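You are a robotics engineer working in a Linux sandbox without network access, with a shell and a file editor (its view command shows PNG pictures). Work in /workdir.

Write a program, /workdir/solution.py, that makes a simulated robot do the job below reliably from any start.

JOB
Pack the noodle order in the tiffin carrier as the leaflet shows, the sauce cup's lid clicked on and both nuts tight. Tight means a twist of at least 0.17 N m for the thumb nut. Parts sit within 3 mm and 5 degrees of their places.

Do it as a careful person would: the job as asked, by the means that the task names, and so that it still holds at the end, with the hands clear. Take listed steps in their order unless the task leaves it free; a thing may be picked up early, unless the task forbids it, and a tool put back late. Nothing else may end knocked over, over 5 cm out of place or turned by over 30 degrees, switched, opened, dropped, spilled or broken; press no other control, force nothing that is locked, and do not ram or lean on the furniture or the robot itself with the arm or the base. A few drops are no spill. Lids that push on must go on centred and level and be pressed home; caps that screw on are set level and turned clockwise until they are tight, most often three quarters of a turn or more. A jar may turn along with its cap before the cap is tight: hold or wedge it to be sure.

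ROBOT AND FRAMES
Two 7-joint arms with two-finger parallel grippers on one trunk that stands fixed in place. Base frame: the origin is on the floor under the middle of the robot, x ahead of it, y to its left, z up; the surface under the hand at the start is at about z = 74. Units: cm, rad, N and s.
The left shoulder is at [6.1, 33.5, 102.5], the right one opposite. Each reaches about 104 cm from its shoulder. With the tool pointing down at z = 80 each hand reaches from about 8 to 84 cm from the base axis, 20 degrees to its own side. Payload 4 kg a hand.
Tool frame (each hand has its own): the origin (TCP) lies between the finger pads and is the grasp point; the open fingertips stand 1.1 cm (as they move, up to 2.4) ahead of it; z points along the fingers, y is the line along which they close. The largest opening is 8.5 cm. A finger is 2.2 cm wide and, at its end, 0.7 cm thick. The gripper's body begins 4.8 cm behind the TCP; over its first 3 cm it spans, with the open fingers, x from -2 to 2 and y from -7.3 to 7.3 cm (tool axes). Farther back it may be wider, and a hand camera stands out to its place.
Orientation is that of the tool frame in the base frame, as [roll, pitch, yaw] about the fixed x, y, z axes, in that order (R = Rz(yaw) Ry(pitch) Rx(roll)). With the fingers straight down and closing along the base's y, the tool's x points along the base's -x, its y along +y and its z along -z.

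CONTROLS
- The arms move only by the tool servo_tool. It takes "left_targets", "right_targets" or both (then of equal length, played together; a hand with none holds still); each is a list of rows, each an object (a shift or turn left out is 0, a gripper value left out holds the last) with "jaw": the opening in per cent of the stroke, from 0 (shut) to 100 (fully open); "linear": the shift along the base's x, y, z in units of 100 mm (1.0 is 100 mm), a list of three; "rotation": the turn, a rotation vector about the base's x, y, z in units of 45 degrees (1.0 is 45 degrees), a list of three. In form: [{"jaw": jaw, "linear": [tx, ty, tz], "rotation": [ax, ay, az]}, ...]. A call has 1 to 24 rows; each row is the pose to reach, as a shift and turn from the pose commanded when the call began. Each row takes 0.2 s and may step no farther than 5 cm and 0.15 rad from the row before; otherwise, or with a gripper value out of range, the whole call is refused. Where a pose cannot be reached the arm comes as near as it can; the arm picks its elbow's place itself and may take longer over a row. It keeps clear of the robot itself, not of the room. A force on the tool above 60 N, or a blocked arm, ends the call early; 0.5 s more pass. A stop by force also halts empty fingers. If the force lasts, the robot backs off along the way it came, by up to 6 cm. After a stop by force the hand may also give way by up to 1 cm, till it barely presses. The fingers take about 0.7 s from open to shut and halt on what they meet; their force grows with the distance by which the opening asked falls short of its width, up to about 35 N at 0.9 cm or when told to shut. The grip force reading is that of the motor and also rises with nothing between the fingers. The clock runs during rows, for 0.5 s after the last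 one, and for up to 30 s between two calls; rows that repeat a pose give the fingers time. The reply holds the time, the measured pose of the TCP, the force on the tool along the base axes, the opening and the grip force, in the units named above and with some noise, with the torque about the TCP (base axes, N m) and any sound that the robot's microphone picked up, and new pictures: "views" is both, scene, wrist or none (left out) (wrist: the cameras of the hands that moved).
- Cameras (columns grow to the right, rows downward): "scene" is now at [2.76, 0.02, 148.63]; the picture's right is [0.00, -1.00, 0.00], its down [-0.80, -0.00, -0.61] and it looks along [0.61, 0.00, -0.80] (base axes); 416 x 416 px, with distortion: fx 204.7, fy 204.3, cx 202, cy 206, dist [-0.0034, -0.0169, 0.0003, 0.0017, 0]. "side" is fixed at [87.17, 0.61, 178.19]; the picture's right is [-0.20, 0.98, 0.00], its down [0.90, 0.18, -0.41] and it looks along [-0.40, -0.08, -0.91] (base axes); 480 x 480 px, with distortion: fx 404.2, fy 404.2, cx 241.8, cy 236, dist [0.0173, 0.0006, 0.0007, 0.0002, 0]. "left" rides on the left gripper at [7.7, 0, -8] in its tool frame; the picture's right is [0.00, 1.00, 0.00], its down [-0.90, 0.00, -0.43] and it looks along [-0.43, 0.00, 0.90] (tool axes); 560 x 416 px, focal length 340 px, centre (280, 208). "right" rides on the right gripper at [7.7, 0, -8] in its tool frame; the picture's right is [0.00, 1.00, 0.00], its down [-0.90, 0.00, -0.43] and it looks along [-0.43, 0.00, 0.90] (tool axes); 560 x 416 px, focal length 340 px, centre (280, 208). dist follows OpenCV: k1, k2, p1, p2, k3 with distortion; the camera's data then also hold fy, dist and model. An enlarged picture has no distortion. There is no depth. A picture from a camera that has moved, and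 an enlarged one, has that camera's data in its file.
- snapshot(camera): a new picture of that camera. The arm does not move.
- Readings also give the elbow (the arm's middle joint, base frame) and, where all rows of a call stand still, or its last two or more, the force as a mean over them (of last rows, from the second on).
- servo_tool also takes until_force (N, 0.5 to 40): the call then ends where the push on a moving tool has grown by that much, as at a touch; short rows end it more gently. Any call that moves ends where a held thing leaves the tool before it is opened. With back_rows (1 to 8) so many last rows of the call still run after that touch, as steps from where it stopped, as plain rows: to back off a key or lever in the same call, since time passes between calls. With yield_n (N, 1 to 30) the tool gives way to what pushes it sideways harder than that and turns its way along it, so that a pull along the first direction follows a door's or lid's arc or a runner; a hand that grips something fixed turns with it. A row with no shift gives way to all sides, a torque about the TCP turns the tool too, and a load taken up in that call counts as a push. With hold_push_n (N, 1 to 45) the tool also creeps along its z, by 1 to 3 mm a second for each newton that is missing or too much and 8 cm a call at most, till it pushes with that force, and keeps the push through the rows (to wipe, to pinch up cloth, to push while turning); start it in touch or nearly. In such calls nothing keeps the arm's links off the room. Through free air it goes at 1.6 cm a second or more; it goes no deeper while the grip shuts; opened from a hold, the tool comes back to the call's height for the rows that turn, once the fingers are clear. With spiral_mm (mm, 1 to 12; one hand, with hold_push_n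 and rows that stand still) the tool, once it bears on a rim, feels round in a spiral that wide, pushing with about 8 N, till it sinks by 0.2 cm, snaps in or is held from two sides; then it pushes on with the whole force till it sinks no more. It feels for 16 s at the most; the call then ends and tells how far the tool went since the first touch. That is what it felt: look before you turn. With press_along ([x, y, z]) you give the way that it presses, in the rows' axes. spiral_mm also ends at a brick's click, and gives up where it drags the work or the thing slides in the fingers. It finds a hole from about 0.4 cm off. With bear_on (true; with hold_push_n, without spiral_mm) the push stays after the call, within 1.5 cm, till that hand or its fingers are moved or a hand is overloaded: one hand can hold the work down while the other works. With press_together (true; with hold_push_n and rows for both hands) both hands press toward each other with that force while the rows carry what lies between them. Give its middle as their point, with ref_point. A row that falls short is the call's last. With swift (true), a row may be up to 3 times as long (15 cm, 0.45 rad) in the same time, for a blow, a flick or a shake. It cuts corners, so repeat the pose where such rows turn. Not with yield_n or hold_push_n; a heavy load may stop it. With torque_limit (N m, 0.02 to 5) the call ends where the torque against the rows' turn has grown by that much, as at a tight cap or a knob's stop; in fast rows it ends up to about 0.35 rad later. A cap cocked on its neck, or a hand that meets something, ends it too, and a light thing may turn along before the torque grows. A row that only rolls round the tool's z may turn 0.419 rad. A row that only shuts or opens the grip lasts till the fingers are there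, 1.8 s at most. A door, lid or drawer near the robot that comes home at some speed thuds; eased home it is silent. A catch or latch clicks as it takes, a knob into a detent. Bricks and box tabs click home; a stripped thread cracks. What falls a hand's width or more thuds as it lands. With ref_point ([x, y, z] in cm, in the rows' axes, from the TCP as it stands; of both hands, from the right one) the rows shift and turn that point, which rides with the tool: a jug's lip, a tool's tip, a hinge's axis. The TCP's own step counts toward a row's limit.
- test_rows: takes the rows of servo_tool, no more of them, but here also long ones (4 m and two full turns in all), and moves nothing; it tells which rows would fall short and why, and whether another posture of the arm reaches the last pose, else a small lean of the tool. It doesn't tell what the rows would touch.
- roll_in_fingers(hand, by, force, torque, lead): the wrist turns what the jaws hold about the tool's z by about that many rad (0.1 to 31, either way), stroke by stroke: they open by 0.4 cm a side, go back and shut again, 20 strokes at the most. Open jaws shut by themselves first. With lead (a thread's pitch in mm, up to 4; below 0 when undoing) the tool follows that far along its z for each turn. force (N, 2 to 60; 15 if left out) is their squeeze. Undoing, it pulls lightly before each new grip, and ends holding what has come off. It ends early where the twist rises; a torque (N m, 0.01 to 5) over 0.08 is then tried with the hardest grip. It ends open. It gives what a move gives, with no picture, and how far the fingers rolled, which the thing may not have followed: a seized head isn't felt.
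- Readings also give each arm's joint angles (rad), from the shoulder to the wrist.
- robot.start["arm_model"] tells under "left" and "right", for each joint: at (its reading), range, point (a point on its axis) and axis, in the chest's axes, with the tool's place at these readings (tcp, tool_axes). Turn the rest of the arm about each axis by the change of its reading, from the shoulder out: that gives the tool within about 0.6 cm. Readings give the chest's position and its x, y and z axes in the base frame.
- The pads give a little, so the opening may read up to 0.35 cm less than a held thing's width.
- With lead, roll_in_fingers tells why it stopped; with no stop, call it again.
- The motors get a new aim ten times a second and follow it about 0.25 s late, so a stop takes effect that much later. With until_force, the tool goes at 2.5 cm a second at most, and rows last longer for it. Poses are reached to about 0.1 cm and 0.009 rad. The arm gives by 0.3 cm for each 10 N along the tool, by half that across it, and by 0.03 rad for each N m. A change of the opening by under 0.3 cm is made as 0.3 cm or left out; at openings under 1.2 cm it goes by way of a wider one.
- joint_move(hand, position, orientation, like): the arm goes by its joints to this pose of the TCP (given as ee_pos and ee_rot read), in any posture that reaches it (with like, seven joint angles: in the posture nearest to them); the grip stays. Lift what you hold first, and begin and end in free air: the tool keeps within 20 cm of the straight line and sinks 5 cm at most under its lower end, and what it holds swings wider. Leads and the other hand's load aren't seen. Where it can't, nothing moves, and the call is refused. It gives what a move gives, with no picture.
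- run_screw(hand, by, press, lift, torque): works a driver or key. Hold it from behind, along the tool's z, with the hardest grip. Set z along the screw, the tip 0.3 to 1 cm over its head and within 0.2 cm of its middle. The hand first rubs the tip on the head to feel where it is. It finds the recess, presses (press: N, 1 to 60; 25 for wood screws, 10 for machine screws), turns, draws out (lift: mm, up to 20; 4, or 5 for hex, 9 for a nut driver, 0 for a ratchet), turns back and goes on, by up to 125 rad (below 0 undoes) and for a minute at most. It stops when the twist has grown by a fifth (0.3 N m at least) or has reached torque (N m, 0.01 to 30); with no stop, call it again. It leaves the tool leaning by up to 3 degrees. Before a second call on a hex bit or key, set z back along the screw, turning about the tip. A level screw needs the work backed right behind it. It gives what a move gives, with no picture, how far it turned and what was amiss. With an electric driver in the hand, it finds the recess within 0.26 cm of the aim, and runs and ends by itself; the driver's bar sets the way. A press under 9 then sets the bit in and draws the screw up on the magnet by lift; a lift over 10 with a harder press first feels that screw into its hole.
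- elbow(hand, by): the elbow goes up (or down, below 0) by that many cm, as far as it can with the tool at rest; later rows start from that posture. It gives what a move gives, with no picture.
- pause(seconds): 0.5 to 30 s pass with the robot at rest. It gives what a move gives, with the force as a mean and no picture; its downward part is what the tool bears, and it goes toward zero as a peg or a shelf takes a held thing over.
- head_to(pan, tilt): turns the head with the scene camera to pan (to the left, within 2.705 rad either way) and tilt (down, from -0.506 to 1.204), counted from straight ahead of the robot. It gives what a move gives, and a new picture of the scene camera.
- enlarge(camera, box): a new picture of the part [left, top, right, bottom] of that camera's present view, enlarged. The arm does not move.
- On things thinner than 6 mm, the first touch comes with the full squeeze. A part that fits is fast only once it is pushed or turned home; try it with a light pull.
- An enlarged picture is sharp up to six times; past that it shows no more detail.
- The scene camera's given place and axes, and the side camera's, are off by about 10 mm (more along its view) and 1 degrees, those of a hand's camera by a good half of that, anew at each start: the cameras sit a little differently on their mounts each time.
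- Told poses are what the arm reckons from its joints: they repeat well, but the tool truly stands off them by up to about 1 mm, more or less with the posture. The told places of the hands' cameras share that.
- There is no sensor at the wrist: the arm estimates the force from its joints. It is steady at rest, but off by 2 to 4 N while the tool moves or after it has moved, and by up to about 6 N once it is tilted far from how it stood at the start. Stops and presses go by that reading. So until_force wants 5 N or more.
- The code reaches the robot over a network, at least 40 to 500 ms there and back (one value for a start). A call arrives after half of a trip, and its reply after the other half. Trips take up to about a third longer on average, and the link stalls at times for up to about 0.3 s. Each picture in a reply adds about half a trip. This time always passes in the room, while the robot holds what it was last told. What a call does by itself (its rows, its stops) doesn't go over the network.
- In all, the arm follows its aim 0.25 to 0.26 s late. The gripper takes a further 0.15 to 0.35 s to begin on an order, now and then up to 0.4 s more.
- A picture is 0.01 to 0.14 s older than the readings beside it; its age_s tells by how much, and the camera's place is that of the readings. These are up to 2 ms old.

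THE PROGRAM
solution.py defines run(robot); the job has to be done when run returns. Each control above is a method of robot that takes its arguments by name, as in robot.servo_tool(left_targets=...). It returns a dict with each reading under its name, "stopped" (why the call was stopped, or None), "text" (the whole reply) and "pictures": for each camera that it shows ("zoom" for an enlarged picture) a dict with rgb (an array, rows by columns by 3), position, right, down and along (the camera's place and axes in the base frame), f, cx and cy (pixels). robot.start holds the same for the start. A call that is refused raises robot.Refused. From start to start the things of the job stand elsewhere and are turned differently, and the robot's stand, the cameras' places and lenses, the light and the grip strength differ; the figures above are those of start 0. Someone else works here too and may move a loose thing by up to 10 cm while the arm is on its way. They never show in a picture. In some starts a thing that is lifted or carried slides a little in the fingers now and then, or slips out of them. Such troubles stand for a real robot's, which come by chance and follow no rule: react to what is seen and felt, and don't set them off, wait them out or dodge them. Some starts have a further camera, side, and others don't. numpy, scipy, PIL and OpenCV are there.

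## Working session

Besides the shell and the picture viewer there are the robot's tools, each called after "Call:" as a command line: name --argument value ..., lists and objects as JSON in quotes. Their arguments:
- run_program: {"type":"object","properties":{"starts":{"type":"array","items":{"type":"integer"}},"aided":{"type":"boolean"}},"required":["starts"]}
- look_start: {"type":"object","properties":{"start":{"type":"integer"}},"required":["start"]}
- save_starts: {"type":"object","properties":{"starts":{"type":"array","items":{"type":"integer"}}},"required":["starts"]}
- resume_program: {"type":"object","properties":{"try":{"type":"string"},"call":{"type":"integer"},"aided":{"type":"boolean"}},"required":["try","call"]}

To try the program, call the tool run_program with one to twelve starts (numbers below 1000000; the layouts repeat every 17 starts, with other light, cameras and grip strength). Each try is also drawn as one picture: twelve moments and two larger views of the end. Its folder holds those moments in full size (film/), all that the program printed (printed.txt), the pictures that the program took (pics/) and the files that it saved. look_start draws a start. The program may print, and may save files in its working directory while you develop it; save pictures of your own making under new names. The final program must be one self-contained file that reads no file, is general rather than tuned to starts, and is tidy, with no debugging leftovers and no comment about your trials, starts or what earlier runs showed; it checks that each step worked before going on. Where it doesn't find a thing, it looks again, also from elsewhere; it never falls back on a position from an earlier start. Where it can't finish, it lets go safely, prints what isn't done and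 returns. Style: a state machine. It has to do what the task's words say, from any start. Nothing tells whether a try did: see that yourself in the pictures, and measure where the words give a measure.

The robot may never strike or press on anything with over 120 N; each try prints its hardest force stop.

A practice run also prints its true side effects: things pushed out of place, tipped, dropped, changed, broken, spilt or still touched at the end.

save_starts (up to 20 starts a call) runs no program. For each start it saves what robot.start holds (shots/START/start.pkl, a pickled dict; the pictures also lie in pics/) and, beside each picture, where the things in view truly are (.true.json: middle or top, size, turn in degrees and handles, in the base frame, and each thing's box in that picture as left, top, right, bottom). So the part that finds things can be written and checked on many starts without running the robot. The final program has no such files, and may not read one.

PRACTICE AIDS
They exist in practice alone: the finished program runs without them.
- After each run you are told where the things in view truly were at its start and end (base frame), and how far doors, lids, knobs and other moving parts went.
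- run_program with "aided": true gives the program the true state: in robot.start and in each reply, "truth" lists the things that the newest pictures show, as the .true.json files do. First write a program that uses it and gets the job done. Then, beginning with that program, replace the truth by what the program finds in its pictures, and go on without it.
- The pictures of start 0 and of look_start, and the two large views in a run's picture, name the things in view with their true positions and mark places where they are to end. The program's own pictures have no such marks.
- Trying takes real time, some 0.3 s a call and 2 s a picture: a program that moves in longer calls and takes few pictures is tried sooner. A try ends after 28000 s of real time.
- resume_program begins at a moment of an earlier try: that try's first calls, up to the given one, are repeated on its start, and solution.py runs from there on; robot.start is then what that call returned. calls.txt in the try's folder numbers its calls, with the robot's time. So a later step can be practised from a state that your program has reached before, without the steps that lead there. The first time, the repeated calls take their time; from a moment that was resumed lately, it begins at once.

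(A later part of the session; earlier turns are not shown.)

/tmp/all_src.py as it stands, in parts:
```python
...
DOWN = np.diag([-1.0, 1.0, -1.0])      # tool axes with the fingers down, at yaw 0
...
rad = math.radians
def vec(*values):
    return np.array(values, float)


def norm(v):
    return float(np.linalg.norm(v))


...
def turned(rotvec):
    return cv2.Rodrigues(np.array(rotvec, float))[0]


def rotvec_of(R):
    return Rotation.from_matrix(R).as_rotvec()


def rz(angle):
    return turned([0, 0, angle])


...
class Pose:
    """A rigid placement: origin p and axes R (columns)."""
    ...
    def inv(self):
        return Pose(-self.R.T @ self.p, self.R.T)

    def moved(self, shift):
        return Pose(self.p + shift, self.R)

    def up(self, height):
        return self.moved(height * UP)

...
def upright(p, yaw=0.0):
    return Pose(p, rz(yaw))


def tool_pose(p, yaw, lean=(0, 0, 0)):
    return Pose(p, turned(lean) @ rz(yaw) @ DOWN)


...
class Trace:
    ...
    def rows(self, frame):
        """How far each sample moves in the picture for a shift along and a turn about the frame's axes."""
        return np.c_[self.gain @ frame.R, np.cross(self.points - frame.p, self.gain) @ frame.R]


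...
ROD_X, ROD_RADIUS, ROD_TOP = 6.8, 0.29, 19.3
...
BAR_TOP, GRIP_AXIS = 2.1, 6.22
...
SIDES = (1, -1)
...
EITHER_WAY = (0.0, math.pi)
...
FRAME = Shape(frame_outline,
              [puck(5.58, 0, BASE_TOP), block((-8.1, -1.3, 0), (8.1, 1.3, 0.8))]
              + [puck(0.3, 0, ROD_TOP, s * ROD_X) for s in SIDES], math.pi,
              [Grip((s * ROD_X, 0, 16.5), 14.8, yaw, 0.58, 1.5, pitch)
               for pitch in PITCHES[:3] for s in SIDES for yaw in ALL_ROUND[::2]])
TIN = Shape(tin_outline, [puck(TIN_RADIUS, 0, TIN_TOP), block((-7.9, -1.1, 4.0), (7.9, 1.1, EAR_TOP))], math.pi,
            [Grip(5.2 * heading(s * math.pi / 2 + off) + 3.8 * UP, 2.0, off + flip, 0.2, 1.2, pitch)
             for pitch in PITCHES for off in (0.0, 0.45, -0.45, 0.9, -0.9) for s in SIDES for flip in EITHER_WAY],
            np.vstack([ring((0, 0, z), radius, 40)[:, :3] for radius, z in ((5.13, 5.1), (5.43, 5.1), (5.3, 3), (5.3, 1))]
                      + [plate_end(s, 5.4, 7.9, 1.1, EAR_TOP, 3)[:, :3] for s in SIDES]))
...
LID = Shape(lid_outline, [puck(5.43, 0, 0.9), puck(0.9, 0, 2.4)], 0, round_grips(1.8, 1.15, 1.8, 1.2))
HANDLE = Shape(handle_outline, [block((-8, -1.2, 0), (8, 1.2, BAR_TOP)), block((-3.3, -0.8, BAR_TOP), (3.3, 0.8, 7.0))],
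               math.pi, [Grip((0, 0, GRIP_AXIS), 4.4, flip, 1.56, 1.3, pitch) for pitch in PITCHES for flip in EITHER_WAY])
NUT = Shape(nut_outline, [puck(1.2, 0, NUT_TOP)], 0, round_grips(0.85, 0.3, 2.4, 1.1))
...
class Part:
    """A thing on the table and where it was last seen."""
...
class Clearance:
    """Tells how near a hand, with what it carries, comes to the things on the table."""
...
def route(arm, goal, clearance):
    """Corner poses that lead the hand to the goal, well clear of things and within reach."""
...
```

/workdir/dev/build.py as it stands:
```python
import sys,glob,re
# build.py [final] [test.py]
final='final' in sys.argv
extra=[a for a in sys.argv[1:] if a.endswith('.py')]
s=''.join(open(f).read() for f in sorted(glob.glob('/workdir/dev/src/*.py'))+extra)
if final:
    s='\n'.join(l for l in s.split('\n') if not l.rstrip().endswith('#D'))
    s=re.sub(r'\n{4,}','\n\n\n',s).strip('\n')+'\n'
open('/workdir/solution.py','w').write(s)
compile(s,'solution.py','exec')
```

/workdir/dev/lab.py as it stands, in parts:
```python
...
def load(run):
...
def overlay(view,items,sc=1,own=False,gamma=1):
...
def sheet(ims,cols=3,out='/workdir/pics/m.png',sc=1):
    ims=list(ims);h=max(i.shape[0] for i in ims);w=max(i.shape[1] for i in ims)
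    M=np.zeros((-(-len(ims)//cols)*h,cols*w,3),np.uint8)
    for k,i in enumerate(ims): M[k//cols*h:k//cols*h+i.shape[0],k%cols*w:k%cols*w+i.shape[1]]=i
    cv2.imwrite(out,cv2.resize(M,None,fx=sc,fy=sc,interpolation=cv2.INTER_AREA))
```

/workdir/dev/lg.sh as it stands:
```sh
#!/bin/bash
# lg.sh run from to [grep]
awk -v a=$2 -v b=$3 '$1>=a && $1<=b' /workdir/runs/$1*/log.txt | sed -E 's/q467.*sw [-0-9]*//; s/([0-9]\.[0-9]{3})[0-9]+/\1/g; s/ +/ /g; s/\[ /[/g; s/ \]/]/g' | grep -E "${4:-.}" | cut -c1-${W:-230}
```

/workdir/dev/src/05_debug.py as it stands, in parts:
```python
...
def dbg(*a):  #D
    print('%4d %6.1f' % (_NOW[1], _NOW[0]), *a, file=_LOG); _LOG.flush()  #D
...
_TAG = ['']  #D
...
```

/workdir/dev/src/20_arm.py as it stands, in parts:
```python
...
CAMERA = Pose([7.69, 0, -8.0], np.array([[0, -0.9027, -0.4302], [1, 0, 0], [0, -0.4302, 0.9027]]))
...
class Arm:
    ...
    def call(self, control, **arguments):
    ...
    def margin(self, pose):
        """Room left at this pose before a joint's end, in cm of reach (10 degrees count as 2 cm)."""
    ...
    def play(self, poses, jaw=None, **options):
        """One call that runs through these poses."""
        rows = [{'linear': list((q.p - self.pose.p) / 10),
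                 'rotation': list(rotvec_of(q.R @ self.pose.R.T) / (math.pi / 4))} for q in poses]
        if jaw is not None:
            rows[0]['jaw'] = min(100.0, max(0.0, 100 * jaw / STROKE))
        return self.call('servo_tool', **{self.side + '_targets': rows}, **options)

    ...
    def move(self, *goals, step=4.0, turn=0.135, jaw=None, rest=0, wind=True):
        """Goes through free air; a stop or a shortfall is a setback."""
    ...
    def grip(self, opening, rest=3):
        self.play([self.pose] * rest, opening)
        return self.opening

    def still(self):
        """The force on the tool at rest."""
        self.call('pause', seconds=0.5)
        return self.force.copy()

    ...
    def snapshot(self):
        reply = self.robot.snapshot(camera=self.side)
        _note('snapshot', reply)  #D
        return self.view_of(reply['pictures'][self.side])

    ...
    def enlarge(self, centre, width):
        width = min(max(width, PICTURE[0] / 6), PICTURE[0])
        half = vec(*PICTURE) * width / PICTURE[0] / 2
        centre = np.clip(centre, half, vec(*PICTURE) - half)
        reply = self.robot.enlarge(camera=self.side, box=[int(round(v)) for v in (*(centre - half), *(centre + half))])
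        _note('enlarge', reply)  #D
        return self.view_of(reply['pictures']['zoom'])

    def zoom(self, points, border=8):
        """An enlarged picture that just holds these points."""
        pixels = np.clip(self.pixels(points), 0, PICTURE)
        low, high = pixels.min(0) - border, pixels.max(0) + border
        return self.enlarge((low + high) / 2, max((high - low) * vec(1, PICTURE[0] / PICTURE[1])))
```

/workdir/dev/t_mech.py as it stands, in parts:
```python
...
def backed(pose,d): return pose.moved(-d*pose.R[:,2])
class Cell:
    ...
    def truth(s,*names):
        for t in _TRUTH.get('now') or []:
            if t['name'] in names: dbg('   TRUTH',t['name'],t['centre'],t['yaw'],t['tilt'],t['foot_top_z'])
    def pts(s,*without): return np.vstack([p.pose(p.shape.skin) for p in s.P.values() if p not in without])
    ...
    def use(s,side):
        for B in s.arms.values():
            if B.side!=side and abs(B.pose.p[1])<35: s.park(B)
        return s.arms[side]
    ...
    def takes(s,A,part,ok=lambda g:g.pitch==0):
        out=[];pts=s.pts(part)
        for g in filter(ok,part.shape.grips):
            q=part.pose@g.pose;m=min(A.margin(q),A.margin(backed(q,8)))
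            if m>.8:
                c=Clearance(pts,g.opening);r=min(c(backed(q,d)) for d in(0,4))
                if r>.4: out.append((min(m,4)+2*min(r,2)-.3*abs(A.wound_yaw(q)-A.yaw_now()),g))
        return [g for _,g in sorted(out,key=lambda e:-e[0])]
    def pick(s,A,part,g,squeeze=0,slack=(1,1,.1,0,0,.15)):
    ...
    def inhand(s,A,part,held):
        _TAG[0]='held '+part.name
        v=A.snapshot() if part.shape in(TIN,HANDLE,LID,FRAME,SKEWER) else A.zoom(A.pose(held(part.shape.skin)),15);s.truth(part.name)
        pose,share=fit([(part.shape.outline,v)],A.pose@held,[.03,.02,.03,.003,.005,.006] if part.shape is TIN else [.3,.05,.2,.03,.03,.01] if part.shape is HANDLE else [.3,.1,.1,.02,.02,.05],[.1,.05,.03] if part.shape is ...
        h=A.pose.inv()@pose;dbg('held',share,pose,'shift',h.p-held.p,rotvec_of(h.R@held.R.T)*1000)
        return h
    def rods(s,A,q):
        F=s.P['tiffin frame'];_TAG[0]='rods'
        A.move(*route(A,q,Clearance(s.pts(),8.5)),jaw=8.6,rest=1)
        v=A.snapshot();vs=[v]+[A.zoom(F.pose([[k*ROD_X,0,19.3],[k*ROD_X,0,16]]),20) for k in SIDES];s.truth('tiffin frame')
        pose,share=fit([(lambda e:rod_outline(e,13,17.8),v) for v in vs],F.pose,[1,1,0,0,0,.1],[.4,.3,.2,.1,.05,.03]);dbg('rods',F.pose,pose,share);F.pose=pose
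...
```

```bash
cd /workdir; grep -E "mount|rods " runs/016_start1/log.txt | cut -c1-200; sed -n '234,240p' runs/016_start1/calls.txt | cut -c1-160; cd dev; python3 - <<'E'
from lab import *
V=load('016_start1')
M={v.side:(v.mount.p,v.mount.R) for v in V}
print({k:(p.round(4).tolist(),rotvec_of(R).round(5).tolist()) for k,(p,R) in M.items()})
E
```

```text
  20   41.2 mount [ 0.48  0.18 -0.57] [5.84 4.84 0.39] 0.91 <60.00 -25.65 73.92 yaw -78.4 tilt 0.0>
  36   73.0 mount [-0.44  0.24 -0.29] [-6.81 -2.99  0.67] 0.9771754636233951 <43.91 29.03 73.93 yaw -113.5 tilt 0.0>
  41   81.5 rods <61.90 -5.20 74.00 yaw -93.0 tilt 0.0> <61.85 -5.20 74.00 yaw -93.5 tilt 0.0> 0.9586776859504132
  91  156.5 rods <61.85 -5.20 74.00 yaw -93.5 tilt 0.0> <61.84 -5.25 74.00 yaw -92.8 tilt 0.0> 0.9752066115702479
 142  233.8 rods <61.84 -5.25 74.00 yaw -92.8 tilt 0.0> <61.81 -5.21 74.00 yaw -93.1 tilt 0.0> 1.0
234 369.2 s servo_tool
235 369.3 s snapshot
236 370.2 s servo_tool
237 370.3 s snapshot
238 375.3 s servo_tool
239 379.3 s servo_tool
240 383.2 s servo_tool
{'right': ([8.175, 0.1773, -8.5732], [-0.34036, -0.34951, 1.54221]), 'left': ([7.2517, 0.2412, -8.292], [-0.35634, -0.34608, 1.54428])}
```

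```bash
cd /workdir; python3 - <<'E'
import pickle,glob
f=sorted(glob.glob('shots/1/start.pkl'))
s=pickle.load(open(f[0],'rb'));print(s['arm_model']['left']['point'][1],s['arm_model']['right']['point'][1],s['chest position'])
for k in (0,2,5,9):
    s=pickle.load(open('shots/%d/start.pkl'%k,'rb'));print(s['arm_model']['left']['point'][1],s['chest position'],s['left_ee_pos'],s['right_ee_pos'],list(s['pictures']))
E
cat > dev/t_nut.py <<'E'

MOUNTS={'right': ([8.175, 0.1773, -8.5732], [-0.34036, -0.34951, 1.54221]), 'left': ([7.2517, 0.2412, -8.292], [-0.35634, -0.34608, 1.54428])}
def setup(robot,handle_on=False):
    robot.start['truth']=[]
    C=Cell(robot);P=C.P
    for k,(p,r) in MOUNTS.items(): C.arms[k].mount=Pose(p,turned(r))
    def add(n,sh,p,y): P[n]=Part(n,sh);P[n].pose=upright(p,rad(y))
    add('tiffin frame',FRAME,[61.81,-5.21,74],-93.1)
    add('red tin',TIN,[61.81,-5.21,84.4],-93.1);add('tiffin lid',LID,[61.81,-5.21,89],0)
    add('carrying handle',HANDLE,[61.81,-5.21,89.9] if handle_on else [65.4,33.6,74],-93.1 if handle_on else 31)
    add('nut0',NUT,[76.4,-41.6,74],0);add('nut1',NUT,[67.8,-37.7,74],0)
    return C
def run(robot):
    s=C=setup(robot);P=C.P;A=C.arms['left'];F=P['tiffin frame'];part=P['carrying handle'];ear=BAR_TOP;z=15.6
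    best=None
    for g in s.takes(A,part,lambda g:abs(g.pitch)==.35):
        for flip in EITHER_WAY:
            q=F.pose@upright([0,0,ROD_TOP-ear+3],flip)@g.pose
            m=min(A.margin(q),6)
            if best is None or m>best[0]+.5: best=(m,g,flip,q)
    m,g,flip,q=best;dbg('plan',part.name,m,g.pitch)
    s.rods(A,q)
    held=s.pick(A,part,g)
    at=lambda h:F.pose@upright([0,0,h],flip)@held.inv()
    A.move(*route(A,at(ROD_TOP-ear+3),Clearance(s.pts(part),1.6,part.shape,held)),rest=1)
    held=s.inhand(A,part,held)
    near=min(SIDES,key=lambda k:norm(F.pose([k*ROD_X,0,19])-(A.pose@CAMERA).p))
    _TAG[0]='tip';A.zoom(F.pose([[near*ROD_X,0,19.3],[near*ROD_X,0,19.3+3]]),40)
    def down(h,**k):
        want=F.pose@upright([0,0,h],flip);now=A.pose@held;hole=vec(0,0,ear)
        q=A.pose.moved(want(hole)-now(hole));dbg('  off',(want.inv()@now).p,rotvec_of(want.R.T@now.R)*1000)
        n=math.ceil(norm(q.p-A.pose.p)/1);rows=[Pose([*q.p[:2],zz],q.R) for zz in np.linspace(A.pose.p[2],q.p[2],n+1)[1:]]
        return A.play(rows+rows[-1:]*2,**k)
    down(ROD_TOP-ear+.8);_TAG[0]='tip';A.zoom(F.pose([[near*ROD_X,0,19.3]]),60)
    down(ROD_TOP-ear-.6,until_force=6);_TAG[0]='tip';A.zoom(F.pose([[near*ROD_X,0,19.3]]),60)
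    s.inhand(A,part,held)
    r=down(z-.5,until_force=6);dbg('seat at',(A.pose@held).p[2]-74);A.still()
    s.inhand(A,part,held);part.pose=F.pose@upright([0,0,z],flip);part.packed=True
    A.grip(g.opening,4);A.move(backed(A.pose,6),rest=1);_TAG[0]='after';A.snapshot();s.truth(part.name,'tiffin frame')
    A=C.use('right');F=P['tiffin frame'].pose
    k=min(SIDES,key=lambda k:F([k,0,0])[1]);q=max((F@tool_pose([k*ROD_X,0,26],y) for y in EITHER_WAY),key=A.margin)
    A.move(*route(A,q,Clearance(C.pts(),8.5)),jaw=8.6,rest=1);_TAG[0]='nut';A.snapshot();A.zoom(F([[k*ROD_X,0,19]]),40)
    part=P['nut1'];held=C.pick(A,part,C.takes(A,part)[0])
    held=Pose(held.p,DOWN);at=lambda h:Pose(F([k*ROD_X,0,h])-q.R@held.p,q.R)
    A.move(*route(A,at(23.5),Clearance(C.pts(part),2.4,NUT,held)),rest=1);A.snapshot();A.zoom(F([[k*ROD_X,0,19],[k*ROD_X,0,23]]),30)
    A.move(at(20.3),step=1,rest=1);A.zoom(F([[k*ROD_X,0,19],[k*ROD_X,0,21]]),30);dbg('HELD',held.p,F([k*ROD_X,0,0]))
E
sed -i "s/self.shoulder = .*/self.shoulder = vec(6.0, self.sign * 33.5, 102.5)/" dev/src/20_arm.py
python3 dev/build.py dev/t_mech.py dev/t_nut.py
```

```text
[6.03, 33.54, 0.0] [5.64, -33.4, 0.0] [-0.01, -0.01, 102.49]
[6.13, 33.52, 0.0] [0.01, 0.0, 102.49] [44.9, 9.96, 105.88] [56.45, -44.64, 100.11] ['scene', 'right', 'left', 'side']
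[6.08, 33.53, 0.0] [0.01, -0.0, 102.48] [53.32, 10.57, 101.88] [46.82, -41.7, 106.94] ['scene', 'right', 'left', 'side']
[6.1, 33.53, 0.0] [0.01, -0.0, 102.47] [44.88, 9.98, 103.46] [52.31, -34.58, 101.49] ['scene', 'right', 'left', 'side']
[5.88, 33.52, 0.0] [-0.01, 0.02, 102.48] [42.84, 16.74, 108.28] [44.95, -30.58, 107.0] ['scene', 'right', 'left', 'side']
```

Call:
resume_program --try "016_start1" --call 238 --aided true

```text
start 1: the program ran to its end; ended at 435 s after 46 calls; force stops 0; side effects: tf nut1 is still touched; picture: runs/017_start1/film.png
truly, at the start (base frame, cm): tiffin frame middle [61.9, -5.2, 83.6], turned -93.0 degrees; green tin middle [43.9, 29.0, 76.6], turned -113.0 degrees; yellow tin middle [60.0, -25.6, 76.6], turned -78.0 degrees; red tin middle [62.5, 15.4, 76.6], turned -64.0 degrees; meatball skewer middle [37.1, 12.1, 75.3], turned -79.0 degrees; noodle nest middle [51.1, -5.8, 75.9], turned -116.0 degrees; chilli sauce cup middle [52.0, -41.4, 75.4], turned -110.0 degrees; tiffin lid middle [44.4, -24.6, 75.2], turned 158.0 degrees; carrying handle middle [65.4, 33.6, 77.5], turned 31.0 degrees; cup lid middle [75.4, -33.5, 74.5], turned 173.0 degrees; thumb nut middle [76.4, -41.6, 74.7], turned 109.0 degrees; thumb nut middle [67.8, -37.7, 74.7], turned -28.0 degrees; serving board middle [45.8, 0.5, 74.4], turned -94.0 degrees
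truly, at the end (base frame, cm): tiffin frame middle [61.9, -5.2, 83.6], turned -93.0 degrees; green tin middle [61.9, -5.2, 77.4], turned 86.0 degrees; yellow tin middle [61.8, -5.1, 82.2], turned 87.0 degrees; red tin middle [61.8, -5.1, 87.0], turned 87.0 degrees; meatball skewer middle [61.9, -5.1, 76.8], turned -95.0 degrees; noodle nest middle [62.2, -5.2, 81.7], turned -141.0 degrees; chilli sauce cup middle [61.8, -5.1, 86.5], turned -122.0 degrees; tiffin lid middle [61.8, -5.0, 90.2], turned 161.0 degrees; carrying handle middle [61.9, -5.1, 93.5], turned -93.0 degrees; cup lid middle [61.8, -5.1, 87.7], turned 177.0 degrees; thumb nut middle [76.4, -41.6, 74.7], turned 109.0 degrees; thumb nut middle [61.4, -11.8, 95.0], turned -31.0 degrees; serving board middle [45.8, 0.5, 74.4], turned -94.0 degrees; leaflet middle [88.3, -2.5, 87.3], turned -88.0 degrees
```

```bash
cd /workdir; W=200 dev/lg.sh 017 0 300; cd dev; python3 - <<'E'
from lab import *
V=load('017_start1')
sheet([overlay(v,[]) for v in V][5:],4,sc=.7)
E
```

```text
 0 0.0 plan carrying handle 4.130 0.35
 1 379.0 l servo [52.2 14.86 107.92] yaw 166.2 lean [-11.16 0.55] F [1.4 0. -2.1] Tz -0.07 op 8.51 0.2 
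 2 382.3 l servo [61.81 -4.86 101.26] yaw 87.1 lean [-19.96 1.21] F [1.4 -1.7 -1.5] Tz -0.15 op 8.51 0.1 
 5 382.3 TRUTH tiffin frame [61.9, -5.2, 83.6] -93.0 0 [74.0, 93.3]
 5 382.3 rods <61.81 -5.21 74.00 yaw -93.1 tilt 0.0> <61.86 -5.07 74.00 yaw -93.5 tilt 0.0> 0.882
 6 387.8 l servo [62.52 31.84 89.5] yaw -149.1 lean [10.49 -17.16] F [1.2 -2. -2.1] Tz 0.18 op 8.51 0.1 
 7 389.3 l elbow [62.54 31.81 89.54] yaw -149.1 lean [10.51 -17.21] F [-0.4 -2.6 -1.7] Tz 0.20 op 8.51 0.1 
 8 389.3 TRUTH carrying handle [65.4, 33.6, 77.5] 31.0 0 [74.0, 81.0]
 8 389.3 fit carrying handle <65.40 33.60 74.00 yaw 31.0 tilt 0.0> <65.47 33.61 73.95 yaw 31.0 tilt 0.0> 1.0
 9 390.9 l servo [65.15 33.48 83.99] yaw -149.0 lean [10.1 -16.99] F [1.98 -1.88 -1.89] Tz 0.19 op 4.13 0.0 
 10 390.9 late fit <65.43 33.58 73.92 yaw 30.9 tilt 0.0> 1.0
 11 393.0 l servo [65.24 33.36 81.02] yaw -149.1 lean [10.36 -17.37] F [1.3 -1.9 -1.1] Tz 0.31 op 4.13 0.1 
 12 395.4 l servo [65.17 33.35 80.98] yaw -149.0 lean [10.4 -17.35] F [1.35 -2.74 0.09] Tz 0.23 op 1.57 21.9 
 13 396.9 l servo [65.21 33.36 84.99] yaw -149.0 lean [10.4 -17.35] F [2. -0.1 -2.4] Tz 0.07 op 1.57 21.9 
 14 396.9 TRUTH carrying handle [65.5, 33.6, 81.5] 31.0 1 [78.0, 85.0]
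 14 396.9 held 0.952 <65.50 33.54 77.94 yaw 30.9 tilt 0.5> shift [-0.01 0.06 -0.01] [-5.81 -5.79 -2.17]
 15 400.2 l servo [63.71 16.51 104.19] yaw 155.8 lean [-3.17 -9.07] F [2.8 -0.3 -1.5] Tz -0.03 op 1.57 21.5 
 16 403.1 l servo [61.86 -4.69 101.28] yaw 86.5 lean [-20.89 1.07] F [-0.9 -0.9 -1.3] Tz 0.03 op 1.57 22.2 
 17 403.1 TRUTH carrying handle [61.9, -5.1, 97.8] -93.0 1 [94.2, 101.4]
 17 403.1 held 0.951 <61.91 -5.14 94.25 yaw -93.5 tilt 0.7> shift [0.02 -0.05 -0.01] [7.41 4.82 0.56]
 18 403.1 off [0.06 0.06 2.25] [4.68 -11.03 0.96]
 19 404.9 l servo [61.8 -4.69 99.07] yaw 86.5 lean [-20.89 1.07] F [1.07 -2.02 -2.09] Tz -0.02 op 1.57 22.4 
 20 404.9 off [0.06 -0. 1.44] [4.68 -11.03 0.96]
 21 406.5 l servo [61.75 -4.68 97.66] yaw 86.5 lean [-21.06 1.08] F [1.08 -3.83 -1.39] Tz -0.18 op 1.57 22.2 
 23 406.5 TRUTH carrying handle [61.8, -5.1, 94.2] -93.0 1 [90.6, 97.8]
 23 406.5 held 0.937 <61.82 -5.09 90.75 yaw -93.5 tilt 0.4> shift [-0.01 -0.02 -0.13] [1.42 -13.41 2.19]
 23 406.5 off [0.08 -0.05 1.53] [4.68 -14.03 0.97]
 24 408.1 l servo [61.87 -4.76 96.91] yaw 86.6 lean [-21. 1.03] F [-1.3 -2.8 -1.3] Tz 0.15 op 1.57 21.5 stopped in row 3 (left hand): TOUCH
 24 408.1 seat at 15.878
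 25 409.1 l pause [61.86 -4.76 96.91] yaw 86.6 lean [-21.01 0.96] F [-1.03 -2.54 -1.65] Tz 0.14 op 1.57 22.0 
 26 409.1 TRUTH carrying handle [61.9, -5.1, 93.5] -93.0 1 [89.9, 97.0]
 26 409.1 held 0.879 <61.89 -5.15 89.87 yaw -93.3 tilt 1.0> shift [-0.07 0.04 -0.02] [-1.31 3.21 -3.07]
 27 411.2 l servo [61.86 -4.76 96.91] yaw 86.6 lean [-21.01 0.96] F [-1.21 -1.18 -0.99] Tz 0.13 op 4.16 0.1 
 28 412.3 l servo [61.94 -2.57 102.59] yaw 86.6 lean [-21.01 0.96] F [0.9 0.2 -1.8] Tz -0.05 op 4.16 0.0 
 29 412.3 TRUTH tiffin frame [61.9, -5.2, 83.6] -93.0 0 [74.0, 93.3]
 29 412.3 TRUTH carrying handle [61.9, -5.1, 93.5] -93.0 0 [90.0, 97.0]
 30 416.0 l servo [39.96 40.06 108.] yaw 86.5 lean [0.11 -0.1] F [0.9 -1.9 -0.2] Tz -0.06 op 8.51 0.1 
 31 419.2 r servo [61.37 -11.79 100.02] yaw -93.3 lean [0. 0.02] F [1.5 -1.2 -0.7] Tz -0.04 op 8.51 0.1 
 34 422.5 r servo [67.86 -37.74 85.67] yaw -90.0 lean [0.11 0.02] F [-0.4 0.3 -0.7] Tz 0.03 op 8.51 0.1 
 35 422.5 fit nut1 <67.80 -37.70 74.00 yaw 0.0 tilt 0.0> <67.81 -37.80 74.10 yaw -0.0 tilt 0.0> 1.0
 36 424.2 r servo [67.81 -37.82 78.43] yaw -90.0 lean [0.11 0.02] F [1.13 -0.68 -0.54] Tz 0.15 op 4.64 0.1 
 37 424.2 late fit <67.83 -37.77 74.04 yaw -0.0 tilt 0.0> 1.0
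 38 425.8 r servo [67.85 -37.72 76.7] yaw -90.1 lean [-0.4 -0.09] F [0.9 -0.3 -0.2] Tz -0.05 op 4.64 0.0 
 39 428.1 r servo [67.84 -37.73 76.7] yaw -90.1 lean [-0.4 -0.09] F [0.91 -0.29 -0.25] Tz -0.04 op 2.37 21.7 
 40 429.7 r servo [67.81 -37.82 80.75] yaw -90.1 lean [-0.4 -0.09] F [0. -1.2 -1.] Tz -0.01 op 2.37 22.1 
 41 429.7 held 1.0 <67.81 -37.88 78.08 yaw 0.0 tilt 0.1> shift [-0.02 0.01 0.01] [-1.14 2.26 -0.02]
 42 433.1 r servo [61.43 -11.74 100.09] yaw -93.4 lean [0.28 -0.11] F [0.38 0.01 0.68] Tz -0.14 op 2.37 22.3 
 45 434.9 r servo [61.45 -11.8 97.01] yaw -93.4 lean [-0.17 -0.01] F [-0.5 -1.1 0.8] Tz -0.03 op 2.37 21.6 
 46 434.9 HELD [-0.04 -0.01 2.67] [61.44 -11.86 74.]
```

View /workdir/pics/m.png

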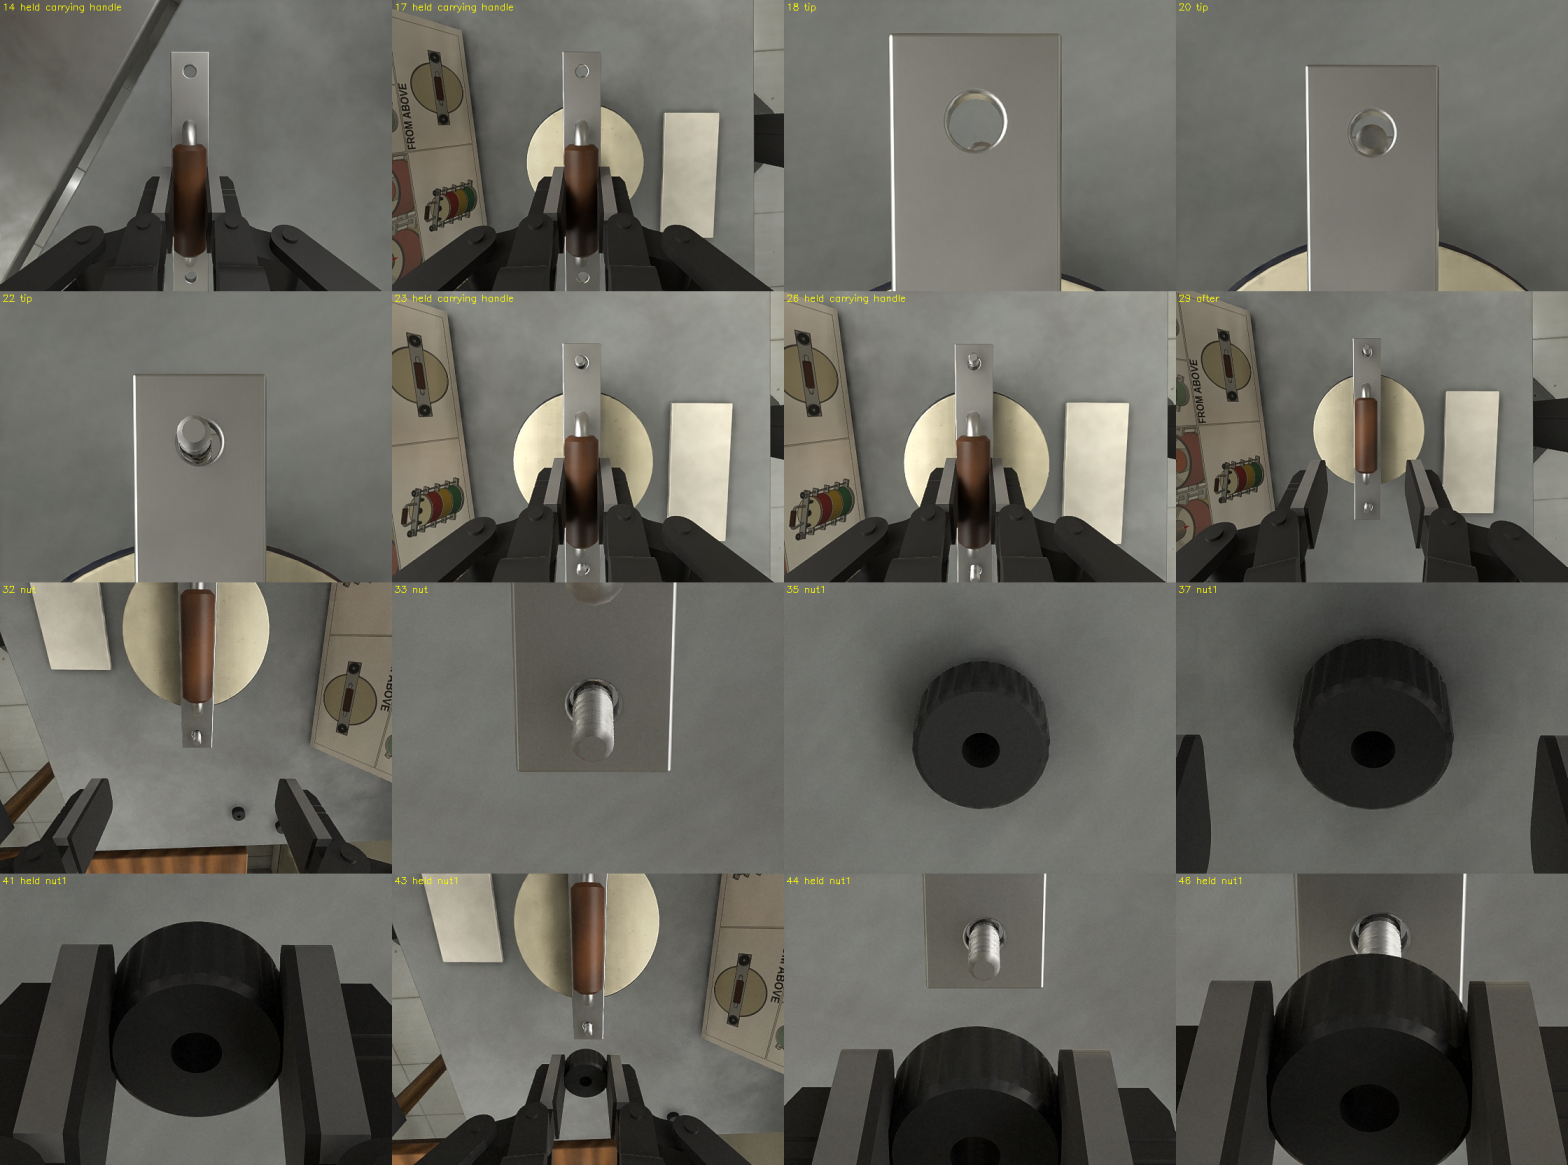

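```bash
cd /workdir
tail -3 runs/017_start1/calls.txt
cat > dev/t_n2.py <<'E'

def run(robot):
    s=C=setup(robot,True);A=C.arms['right'];P=C.P
    def look(tag):
        _TAG[0]=tag;A.enlarge(vec(280,260),160);A.snapshot();s.truth('thumb nut','tiffin frame')
    A.play([A.pose.up(-.25*k) for k in range(1,9)],until_force=5);A.still();look('touch')
    r=A.call('roll_in_fingers',hand='right',by=6.3,force=15,torque=.06,lead=1.0);print(r['text']);look('r1')
    r=A.call('roll_in_fingers',hand='right',by=12.6,force=15,torque=.06,lead=1.0);print(r['text']);look('r2')
    print([k for k in r])
E
python3 dev/build.py dev/t_mech.py dev/t_nut.py dev/t_n2.py
```

```text
282 433.3 s enlarge
283 434.9 s servo_tool
284 434.9 s enlarge
```

Call:
resume_program --try "017_start1" --call 283 --aided true

```text
start 1: the program ran to its end; ended at 520 s after 10 calls; force stops 0; side effects: none; picture: runs/018_start1/film.png
truly, at the start (base frame, cm): tiffin frame middle [61.9, -5.2, 83.6], turned -93.0 degrees; green tin middle [43.9, 29.0, 76.6], turned -113.0 degrees; yellow tin middle [60.0, -25.6, 76.6], turned -78.0 degrees; red tin middle [62.5, 15.4, 76.6], turned -64.0 degrees; meatball skewer middle [37.1, 12.1, 75.3], turned -79.0 degrees; noodle nest middle [51.1, -5.8, 75.9], turned -116.0 degrees; chilli sauce cup middle [52.0, -41.4, 75.4], turned -110.0 degrees; tiffin lid middle [44.4, -24.6, 75.2], turned 158.0 degrees; carrying handle middle [65.4, 33.6, 77.5], turned 31.0 degrees; cup lid middle [75.4, -33.5, 74.5], turned 173.0 degrees; thumb nut middle [76.4, -41.6, 74.7], turned 109.0 degrees; thumb nut middle [67.8, -37.7, 74.7], turned -28.0 degrees; serving board middle [45.8, 0.5, 74.4], turned -94.0 degrees
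truly, at the end (base frame, cm): tiffin frame middle [61.8, -5.2, 83.6], turned -94.0 degrees; green tin middle [61.8, -5.3, 77.4], turned 86.0 degrees; yellow tin middle [61.8, -5.2, 82.2], turned 86.0 degrees; red tin middle [61.8, -5.2, 87.0], turned 86.0 degrees; tiffin lid middle [61.7, -5.1, 90.2], turned 160.0 degrees; carrying handle middle [61.7, -5.1, 93.5], turned -94.0 degrees; thumb nut middle [76.4, -41.6, 74.7], turned 109.0 degrees; thumb nut middle [61.3, -12.0, 93.0], turned -24.0 degrees; serving board middle [45.8, 0.5, 74.4], turned -94.0 degrees; leaflet middle [88.3, -2.5, 87.3], turned -88.0 degrees
time: 461.6
left_ee_pos: [40.01, 40.01, 107.98]
left_ee_rot: [3.141, 0.003, -1.632]
left_wrist_force: [2.7, -2.1, -1.4]
left_mean force: [2.72, -1.86, -1.32]
left_torque: [0.32, 0.2, -0.04]
left_opening: 8.51
left_gripper_force: 0.1
left_joint angles: [-0.417, 0.098, -0.236, 1.651, 0.026, 1.395, 1.81]
left_elbow: [9.41, 35.1, 144.4]
right_ee_pos: [61.41, -12.07, 95.85]
right_ee_rot: [3.138, 0.0, -1.654]
right_wrist_force: [0.4, -0.9, -1.1]
right_mean force: [0.42, -1.04, -0.8]
right_torque: [0.01, 0.23, -0.01]
right_opening: 3.65
right_gripper_force: 0.0
right_joint angles: [0.637, 0.791, 0.628, 1.052, -0.438, 1.422, -1.749]
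right_elbow: [30.7, -15.59, 131.79]
chest position: [-0.01, -0.01, 102.49]
chest axes: [[1.0, 0.0, 0.0], [0.0, 1.0, 0.0], [0.0, 0.0, 1.0]]
head pan, tilt: [-0.038, 0.97]
fingers rolled: 6.301
strokes: 3
time: 520.1
left_ee_pos: [40.01, 40.01, 107.98]
left_ee_rot: [3.141, 0.003, -1.632]
left_wrist_force: [1.7, -1.0, -1.4]
left_mean force: [1.71, -0.97, -1.49]
left_torque: [0.1, 0.07, -0.07]
left_opening: 8.51
left_gripper_force: 0.1
left_joint angles: [-0.417, 0.098, -0.236, 1.651, 0.026, 1.395, 1.81]
left_elbow: [9.41, 35.1, 144.4]
right_ee_pos: [61.36, -12.11, 95.75]
right_ee_rot: [-3.138, 0.011, -1.7]
right_wrist_force: [2.3, -0.7, 0.9]
right_mean force: [2.27, -0.89, 0.9]
right_torque: [0.1, 0.53, -0.1]
right_opening: 3.52
right_gripper_force: 0.1
right_joint angles: [0.559, 0.754, 0.442, 1.07, -0.312, 1.37, -1.864]
right_elbow: [30.91, -18.11, 132.9]
chest position: [-0.01, -0.01, 102.49]
chest axes: [[1.0, 0.0, 0.0], [0.0, 1.0, 0.0], [0.0, 0.0, 1.0]]
head pan, tilt: [-0.038, 0.97]
fingers rolled: 12.601
strokes: 5
['stopped', 'text', 'time', 'left_ee_pos', 'left_ee_rot', 'left_wrist_force', 'left_mean force', 'left_torque', 'left_opening', 'left_gripper_force', 'left_joint angles', 'left_elbow', 'right_ee_pos', 'right_ee_rot', 'right_wrist_force', 'right_mean force', 'right_torque', 'right_opening', 'right_gripper_force', 'right_joint angles', 'right_elbow', 'chest position', 'chest axes', 'head pan, tilt', 'fingers rolled', 'strokes', 'truth', 'pictures']
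```

```bash
cd /workdir; W=400 dev/lg.sh 018 0 300; cat runs/018_start1/printed.txt | tail -40 | cut -c1-300
```

```text
 1 437.0 r servo [61.55 -11.89 95.81] yaw -93.5 lean [-0.29 -0.02] F [0.9 -1.3 -0.4] Tz -0.02 op 2.37 22.1 stopped in row 8 (right hand): TOUCH
 2 438.1 r pause [61.55 -11.89 95.82] yaw -93.5 lean [-0.29 -0.02] F [1.04 -1.42 -0.62] Tz -0.02 op 2.37 21.8 
 4 438.1 TRUTH tiffin frame [61.9, -5.2, 83.6] -93.0 0 [74.0, 93.3]
 4 438.1 TRUTH thumb nut [76.4, -41.6, 74.7] 109.0 0 [74.0, 75.4]
 4 438.1 TRUTH thumb nut [61.5, -11.9, 93.8] -31.0 0 [93.1, 94.5]
 5 461.6 r roll_ [61.41 -12.07 95.85] yaw 85.2 lean [0.02 0.21] F [0.42 -1.04 -0.8] Tz -0.01 op 3.65 0.0 fingers rolled: 6.301 | strokes: 3
 7 461.6 TRUTH tiffin frame [61.8, -5.2, 83.6] -94.0 0 [74.0, 93.3]
 7 461.6 TRUTH thumb nut [76.4, -41.6, 74.7] 109.0 0 [74.0, 75.4]
 7 461.6 TRUTH thumb nut [61.4, -12.0, 93.3] -20.0 0 [92.6, 94.0]
 8 520.1 r roll_ [61.36 -12.11 95.75] yaw 82.6 lean [0.6 -0.29] F [2.27 -0.89 0.9] Tz -0.10 op 3.52 0.1 fingers rolled: 12.601 | strokes: 5
 10 520.1 TRUTH tiffin frame [61.8, -5.2, 83.6] -94.0 0 [74.0, 93.3]
 10 520.1 TRUTH thumb nut [76.4, -41.6, 74.7] 109.0 0 [74.0, 75.4]
 10 520.1 TRUTH thumb nut [61.3, -12.0, 93.0] -24.0 0 [92.3, 93.7]
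left_elbow: [9.41, 35.1, 144.4]
right_ee_pos: [61.41, -12.07, 95.85]
right_ee_rot: [3.138, 0.0, -1.654]
right_wrist_force: [0.4, -0.9, -1.1]
right_mean force: [0.42, -1.04, -0.8]
right_torque: [0.01, 0.23, -0.01]
right_opening: 3.65
right_gripper_force: 0.0
right_joint angles: [0.637, 0.791, 0.628, 1.052, -0.438, 1.422, -1.749]
right_elbow: [30.7, -15.59, 131.79]
chest position: [-0.01, -0.01, 102.49]
chest axes: [[1.0, 0.0, 0.0], [0.0, 1.0, 0.0], [0.0, 0.0, 1.0]]
head pan, tilt: [-0.038, 0.97]
fingers rolled: 6.301
strokes: 3
time: 520.1
left_ee_pos: [40.01, 40.01, 107.98]
left_ee_rot: [3.141, 0.003, -1.632]
left_wrist_force: [1.7, -1.0, -1.4]
left_mean force: [1.71, -0.97, -1.49]
left_torque: [0.1, 0.07, -0.07]
left_opening: 8.51
left_gripper_force: 0.1
left_joint angles: [-0.417, 0.098, -0.236, 1.651, 0.026, 1.395, 1.81]
left_elbow: [9.41, 35.1, 144.4]
right_ee_pos: [61.36, -12.11, 95.75]
right_ee_rot: [-3.138, 0.011, -1.7]
right_wrist_force: [2.3, -0.7, 0.9]
right_mean force: [2.27, -0.89, 0.9]
right_torque: [0.1, 0.53, -0.1]
right_opening: 3.52
right_gripper_force: 0.1
right_joint angles: [0.559, 0.754, 0.442, 1.07, -0.312, 1.37, -1.864]
right_elbow: [30.91, -18.11, 132.9]
chest position: [-0.01, -0.01, 102.49]
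chest axes: [[1.0, 0.0, 0.0], [0.0, 1.0, 0.0], [0.0, 0.0, 1.0]]
head pan, tilt: [-0.038, 0.97]
fingers rolled: 12.601
strokes: 5
['stopped', 'text', 'time', 'left_ee_pos', 'left_ee_rot', 'left_wrist_force', 'left_mean force', 'left_torque', 'left_opening', 'left_gripper_force', 'left_joint angles', 'left_elbow', 'right_ee_pos', 'right_ee_rot', 'right_wrist_force', 'right_mean force', 'right_torque', 'right_opening', 'right_gr
```

```bash
cd /workdir; tail -2 runs/018_start1/calls.txt
cat > dev/t_n2.py <<'E'

def run(robot):
    s=C=setup(robot,True);A=C.arms['right'];P=C.P
    def look(tag):
        _TAG[0]=tag;A.enlarge(vec(280,260),160);A.snapshot();s.truth('thumb nut','tiffin frame')
    for k in range(2):
        r=A.call('roll_in_fingers',hand='right',by=15,force=15,torque=.25,lead=1.5);look('r1')
    A.grip(0,5)
    for k in range(2):
        q=A.pose;A.play([Pose(q.p,rz(-.04*i)@q.R) for i in range(1,9)],torque_limit=.25);A.still();look('tq')
E
python3 dev/build.py dev/t_mech.py dev/t_nut.py dev/t_n2.py
```

```text
292 520.2 s enlarge
293 520.3 s snapshot
```

Call:
resume_program --try "018_start1" --call 293 --aided true

```text
start 1: the program ran to its end; ended at 635 s after 15 calls; force stops 0; side effects: tf nut1 is still touched; picture: runs/019_start1/film.png
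truly, at the start (base frame, cm): tiffin frame middle [61.9, -5.2, 83.6], turned -93.0 degrees; green tin middle [43.9, 29.0, 76.6], turned -113.0 degrees; yellow tin middle [60.0, -25.6, 76.6], turned -78.0 degrees; red tin middle [62.5, 15.4, 76.6], turned -64.0 degrees; meatball skewer middle [37.1, 12.1, 75.3], turned -79.0 degrees; noodle nest middle [51.1, -5.8, 75.9], turned -116.0 degrees; chilli sauce cup middle [52.0, -41.4, 75.4], turned -110.0 degrees; tiffin lid middle [44.4, -24.6, 75.2], turned 158.0 degrees; carrying handle middle [65.4, 33.6, 77.5], turned 31.0 degrees; cup lid middle [75.4, -33.5, 74.5], turned 173.0 degrees; thumb nut middle [76.4, -41.6, 74.7], turned 109.0 degrees; thumb nut middle [67.8, -37.7, 74.7], turned -28.0 degrees; serving board middle [45.8, 0.5, 74.4], turned -94.0 degrees
truly, at the end (base frame, cm): tiffin frame middle [61.8, -5.3, 83.6], turned -94.0 degrees; green tin middle [61.8, -5.3, 77.4], turned 86.0 degrees; yellow tin middle [61.8, -5.2, 82.2], turned 86.0 degrees; red tin middle [61.8, -5.2, 87.0], turned 86.0 degrees; tiffin lid middle [61.7, -5.1, 90.2], turned 160.0 degrees; carrying handle middle [61.7, -5.2, 93.5], turned -94.0 degrees; thumb nut middle [76.4, -41.6, 74.7], turned 109.0 degrees; thumb nut middle [61.3, -12.1, 92.8], turned -29.0 degrees; serving board middle [45.8, 0.5, 74.4], turned -94.0 degrees; leaflet middle [88.3, -2.5, 87.3], turned -88.0 degrees
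```

```bash
cd /workdir; W=400 dev/lg.sh 019 0 300 | grep -v "76.4"
```

```text
 1 591.9 r roll_ [61.37 -12.16 95.58] yaw 123.0 lean [0.54 -0.1] F [0.51 -1.21 -0.03] Tz -0.04 op 3.52 0.0 fingers rolled: 14.992 | strokes: 6
 3 591.9 TRUTH tiffin frame [61.8, -5.3, 83.6] -94.0 0 [74.0, 93.3]
 3 591.9 TRUTH thumb nut [61.3, -12.1, 92.8] -164.0 0 [92.1, 93.5]
 4 627.0 r roll_ [61.36 -12.16 95.53] yaw 129.4 lean [0.51 0.01] F [1. -0.3 -0.86] Tz -0.01 op 3.47 0.0 fingers rolled: 3.752 | strokes: 5 | stopped: the twist at the wrist rose to the torque asked for
 6 627.0 TRUTH tiffin frame [61.8, -5.3, 83.6] -94.0 0 [74.0, 93.3]
 6 627.0 TRUTH thumb nut [61.3, -12.1, 92.8] -28.0 0 [92.1, 93.5]
 7 629.4 r servo [61.36 -12.16 95.53] yaw 129.3 lean [0.51 0.01] F [0.99 -0.34 -0.75] Tz -0.01 op 2.4 21.5 
 8 632.0 r servo [61.36 -12.18 95.54] yaw 114.0 lean [0.54 -0.23] F [-0.4 -1. -1.2] Tz -0.14 op 2.27 21.7 stopped in row 8 (right hand): the torque grew by the amount asked; the commanded pose is now the measured one
 9 633.1 r pause [61.36 -12.18 95.54] yaw 114.3 lean [0.54 -0.23] F [-0.33 -1.06 -1.26] Tz -0.09 op 2.27 21.7 
 11 633.1 TRUTH tiffin frame [61.8, -5.3, 83.6] -94.0 0 [74.0, 93.3]
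 11 633.1 TRUTH thumb nut [61.3, -12.1, 92.8] -28.0 0 [92.1, 93.5]
 12 634.2 r servo [61.35 -12.16 95.54] yaw 113.5 lean [0.52 -0.19] F [-0.3 -0.6 -0.3] Tz -0.18 op 2.27 21.8 stopped in row 2 (right hand): the torque grew by the amount asked; the commanded pose is now the measured one
 13 635.2 r pause [61.35 -12.16 95.54] yaw 113.6 lean [0.52 -0.19] F [-0.42 -0.46 -0.43] Tz -0.19 op 2.27 22.1 
 15 635.2 TRUTH tiffin frame [61.8, -5.3, 83.6] -94.0 0 [74.0, 93.3]
 15 635.2 TRUTH thumb nut [61.3, -12.1, 92.8] -29.0 0 [92.1, 93.5]
```

```bash
cd /workdir; tail -16 runs/019_start1/calls.txt | head -8
cat > dev/t_n2.py <<'E'

def run(robot):
    s=C=setup(robot,True);A=C.arms['right'];P=C.P
    def look(tag):
        _TAG[0]=tag;A.snapshot();s.truth('thumb nut','tiffin frame')
    dbg('free');
    for k in range(4):
        q=A.pose;A.play([Pose(q.p,rz(-.03)@q.R)]*3)
    A.grip(0,6)
    for k in range(16):
        q=A.pose;A.play([Pose(q.p,rz(-.03)@q.R)]*3)
        if k%2: look('tq')
E
python3 dev/build.py dev/t_mech.py dev/t_nut.py dev/t_n2.py
```

```text
293 520.3 s snapshot
294 591.9 s roll_in_fingers
295 592.0 s enlarge
296 592.1 s snapshot
297 627.0 s roll_in_fingers
298 627.1 s enlarge
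299 627.2 s snapshot
300 629.4 s servo_tool
```

Call:
resume_program --try "019_start1" --call 299 --aided true

```text
start 1: the program ran to its end; ended at 654 s after 29 calls; force stops 0; side effects: none; picture: runs/020_start1/film.png
truly, at the start (base frame, cm): tiffin frame middle [61.9, -5.2, 83.6], turned -93.0 degrees; green tin middle [43.9, 29.0, 76.6], turned -113.0 degrees; yellow tin middle [60.0, -25.6, 76.6], turned -78.0 degrees; red tin middle [62.5, 15.4, 76.6], turned -64.0 degrees; meatball skewer middle [37.1, 12.1, 75.3], turned -79.0 degrees; noodle nest middle [51.1, -5.8, 75.9], turned -116.0 degrees; chilli sauce cup middle [52.0, -41.4, 75.4], turned -110.0 degrees; tiffin lid middle [44.4, -24.6, 75.2], turned 158.0 degrees; carrying handle middle [65.4, 33.6, 77.5], turned 31.0 degrees; cup lid middle [75.4, -33.5, 74.5], turned 173.0 degrees; thumb nut middle [76.4, -41.6, 74.7], turned 109.0 degrees; thumb nut middle [67.8, -37.7, 74.7], turned -28.0 degrees; serving board middle [45.8, 0.5, 74.4], turned -94.0 degrees
truly, at the end (base frame, cm): tiffin frame middle [61.8, -5.3, 83.6], turned -94.0 degrees; green tin middle [61.8, -5.3, 77.4], turned 86.0 degrees; yellow tin middle [61.8, -5.2, 82.2], turned 86.0 degrees; red tin middle [61.8, -5.2, 87.0], turned 86.0 degrees; tiffin lid middle [61.7, -5.1, 90.2], turned 160.0 degrees; carrying handle middle [61.7, -5.2, 93.5], turned -94.0 degrees; thumb nut middle [76.4, -41.6, 74.7], turned 109.0 degrees; thumb nut middle [61.3, -12.1, 92.8], turned -28.0 degrees; serving board middle [45.8, 0.5, 74.4], turned -94.0 degrees; leaflet middle [88.3, -2.5, 87.3], turned -88.0 degrees
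```

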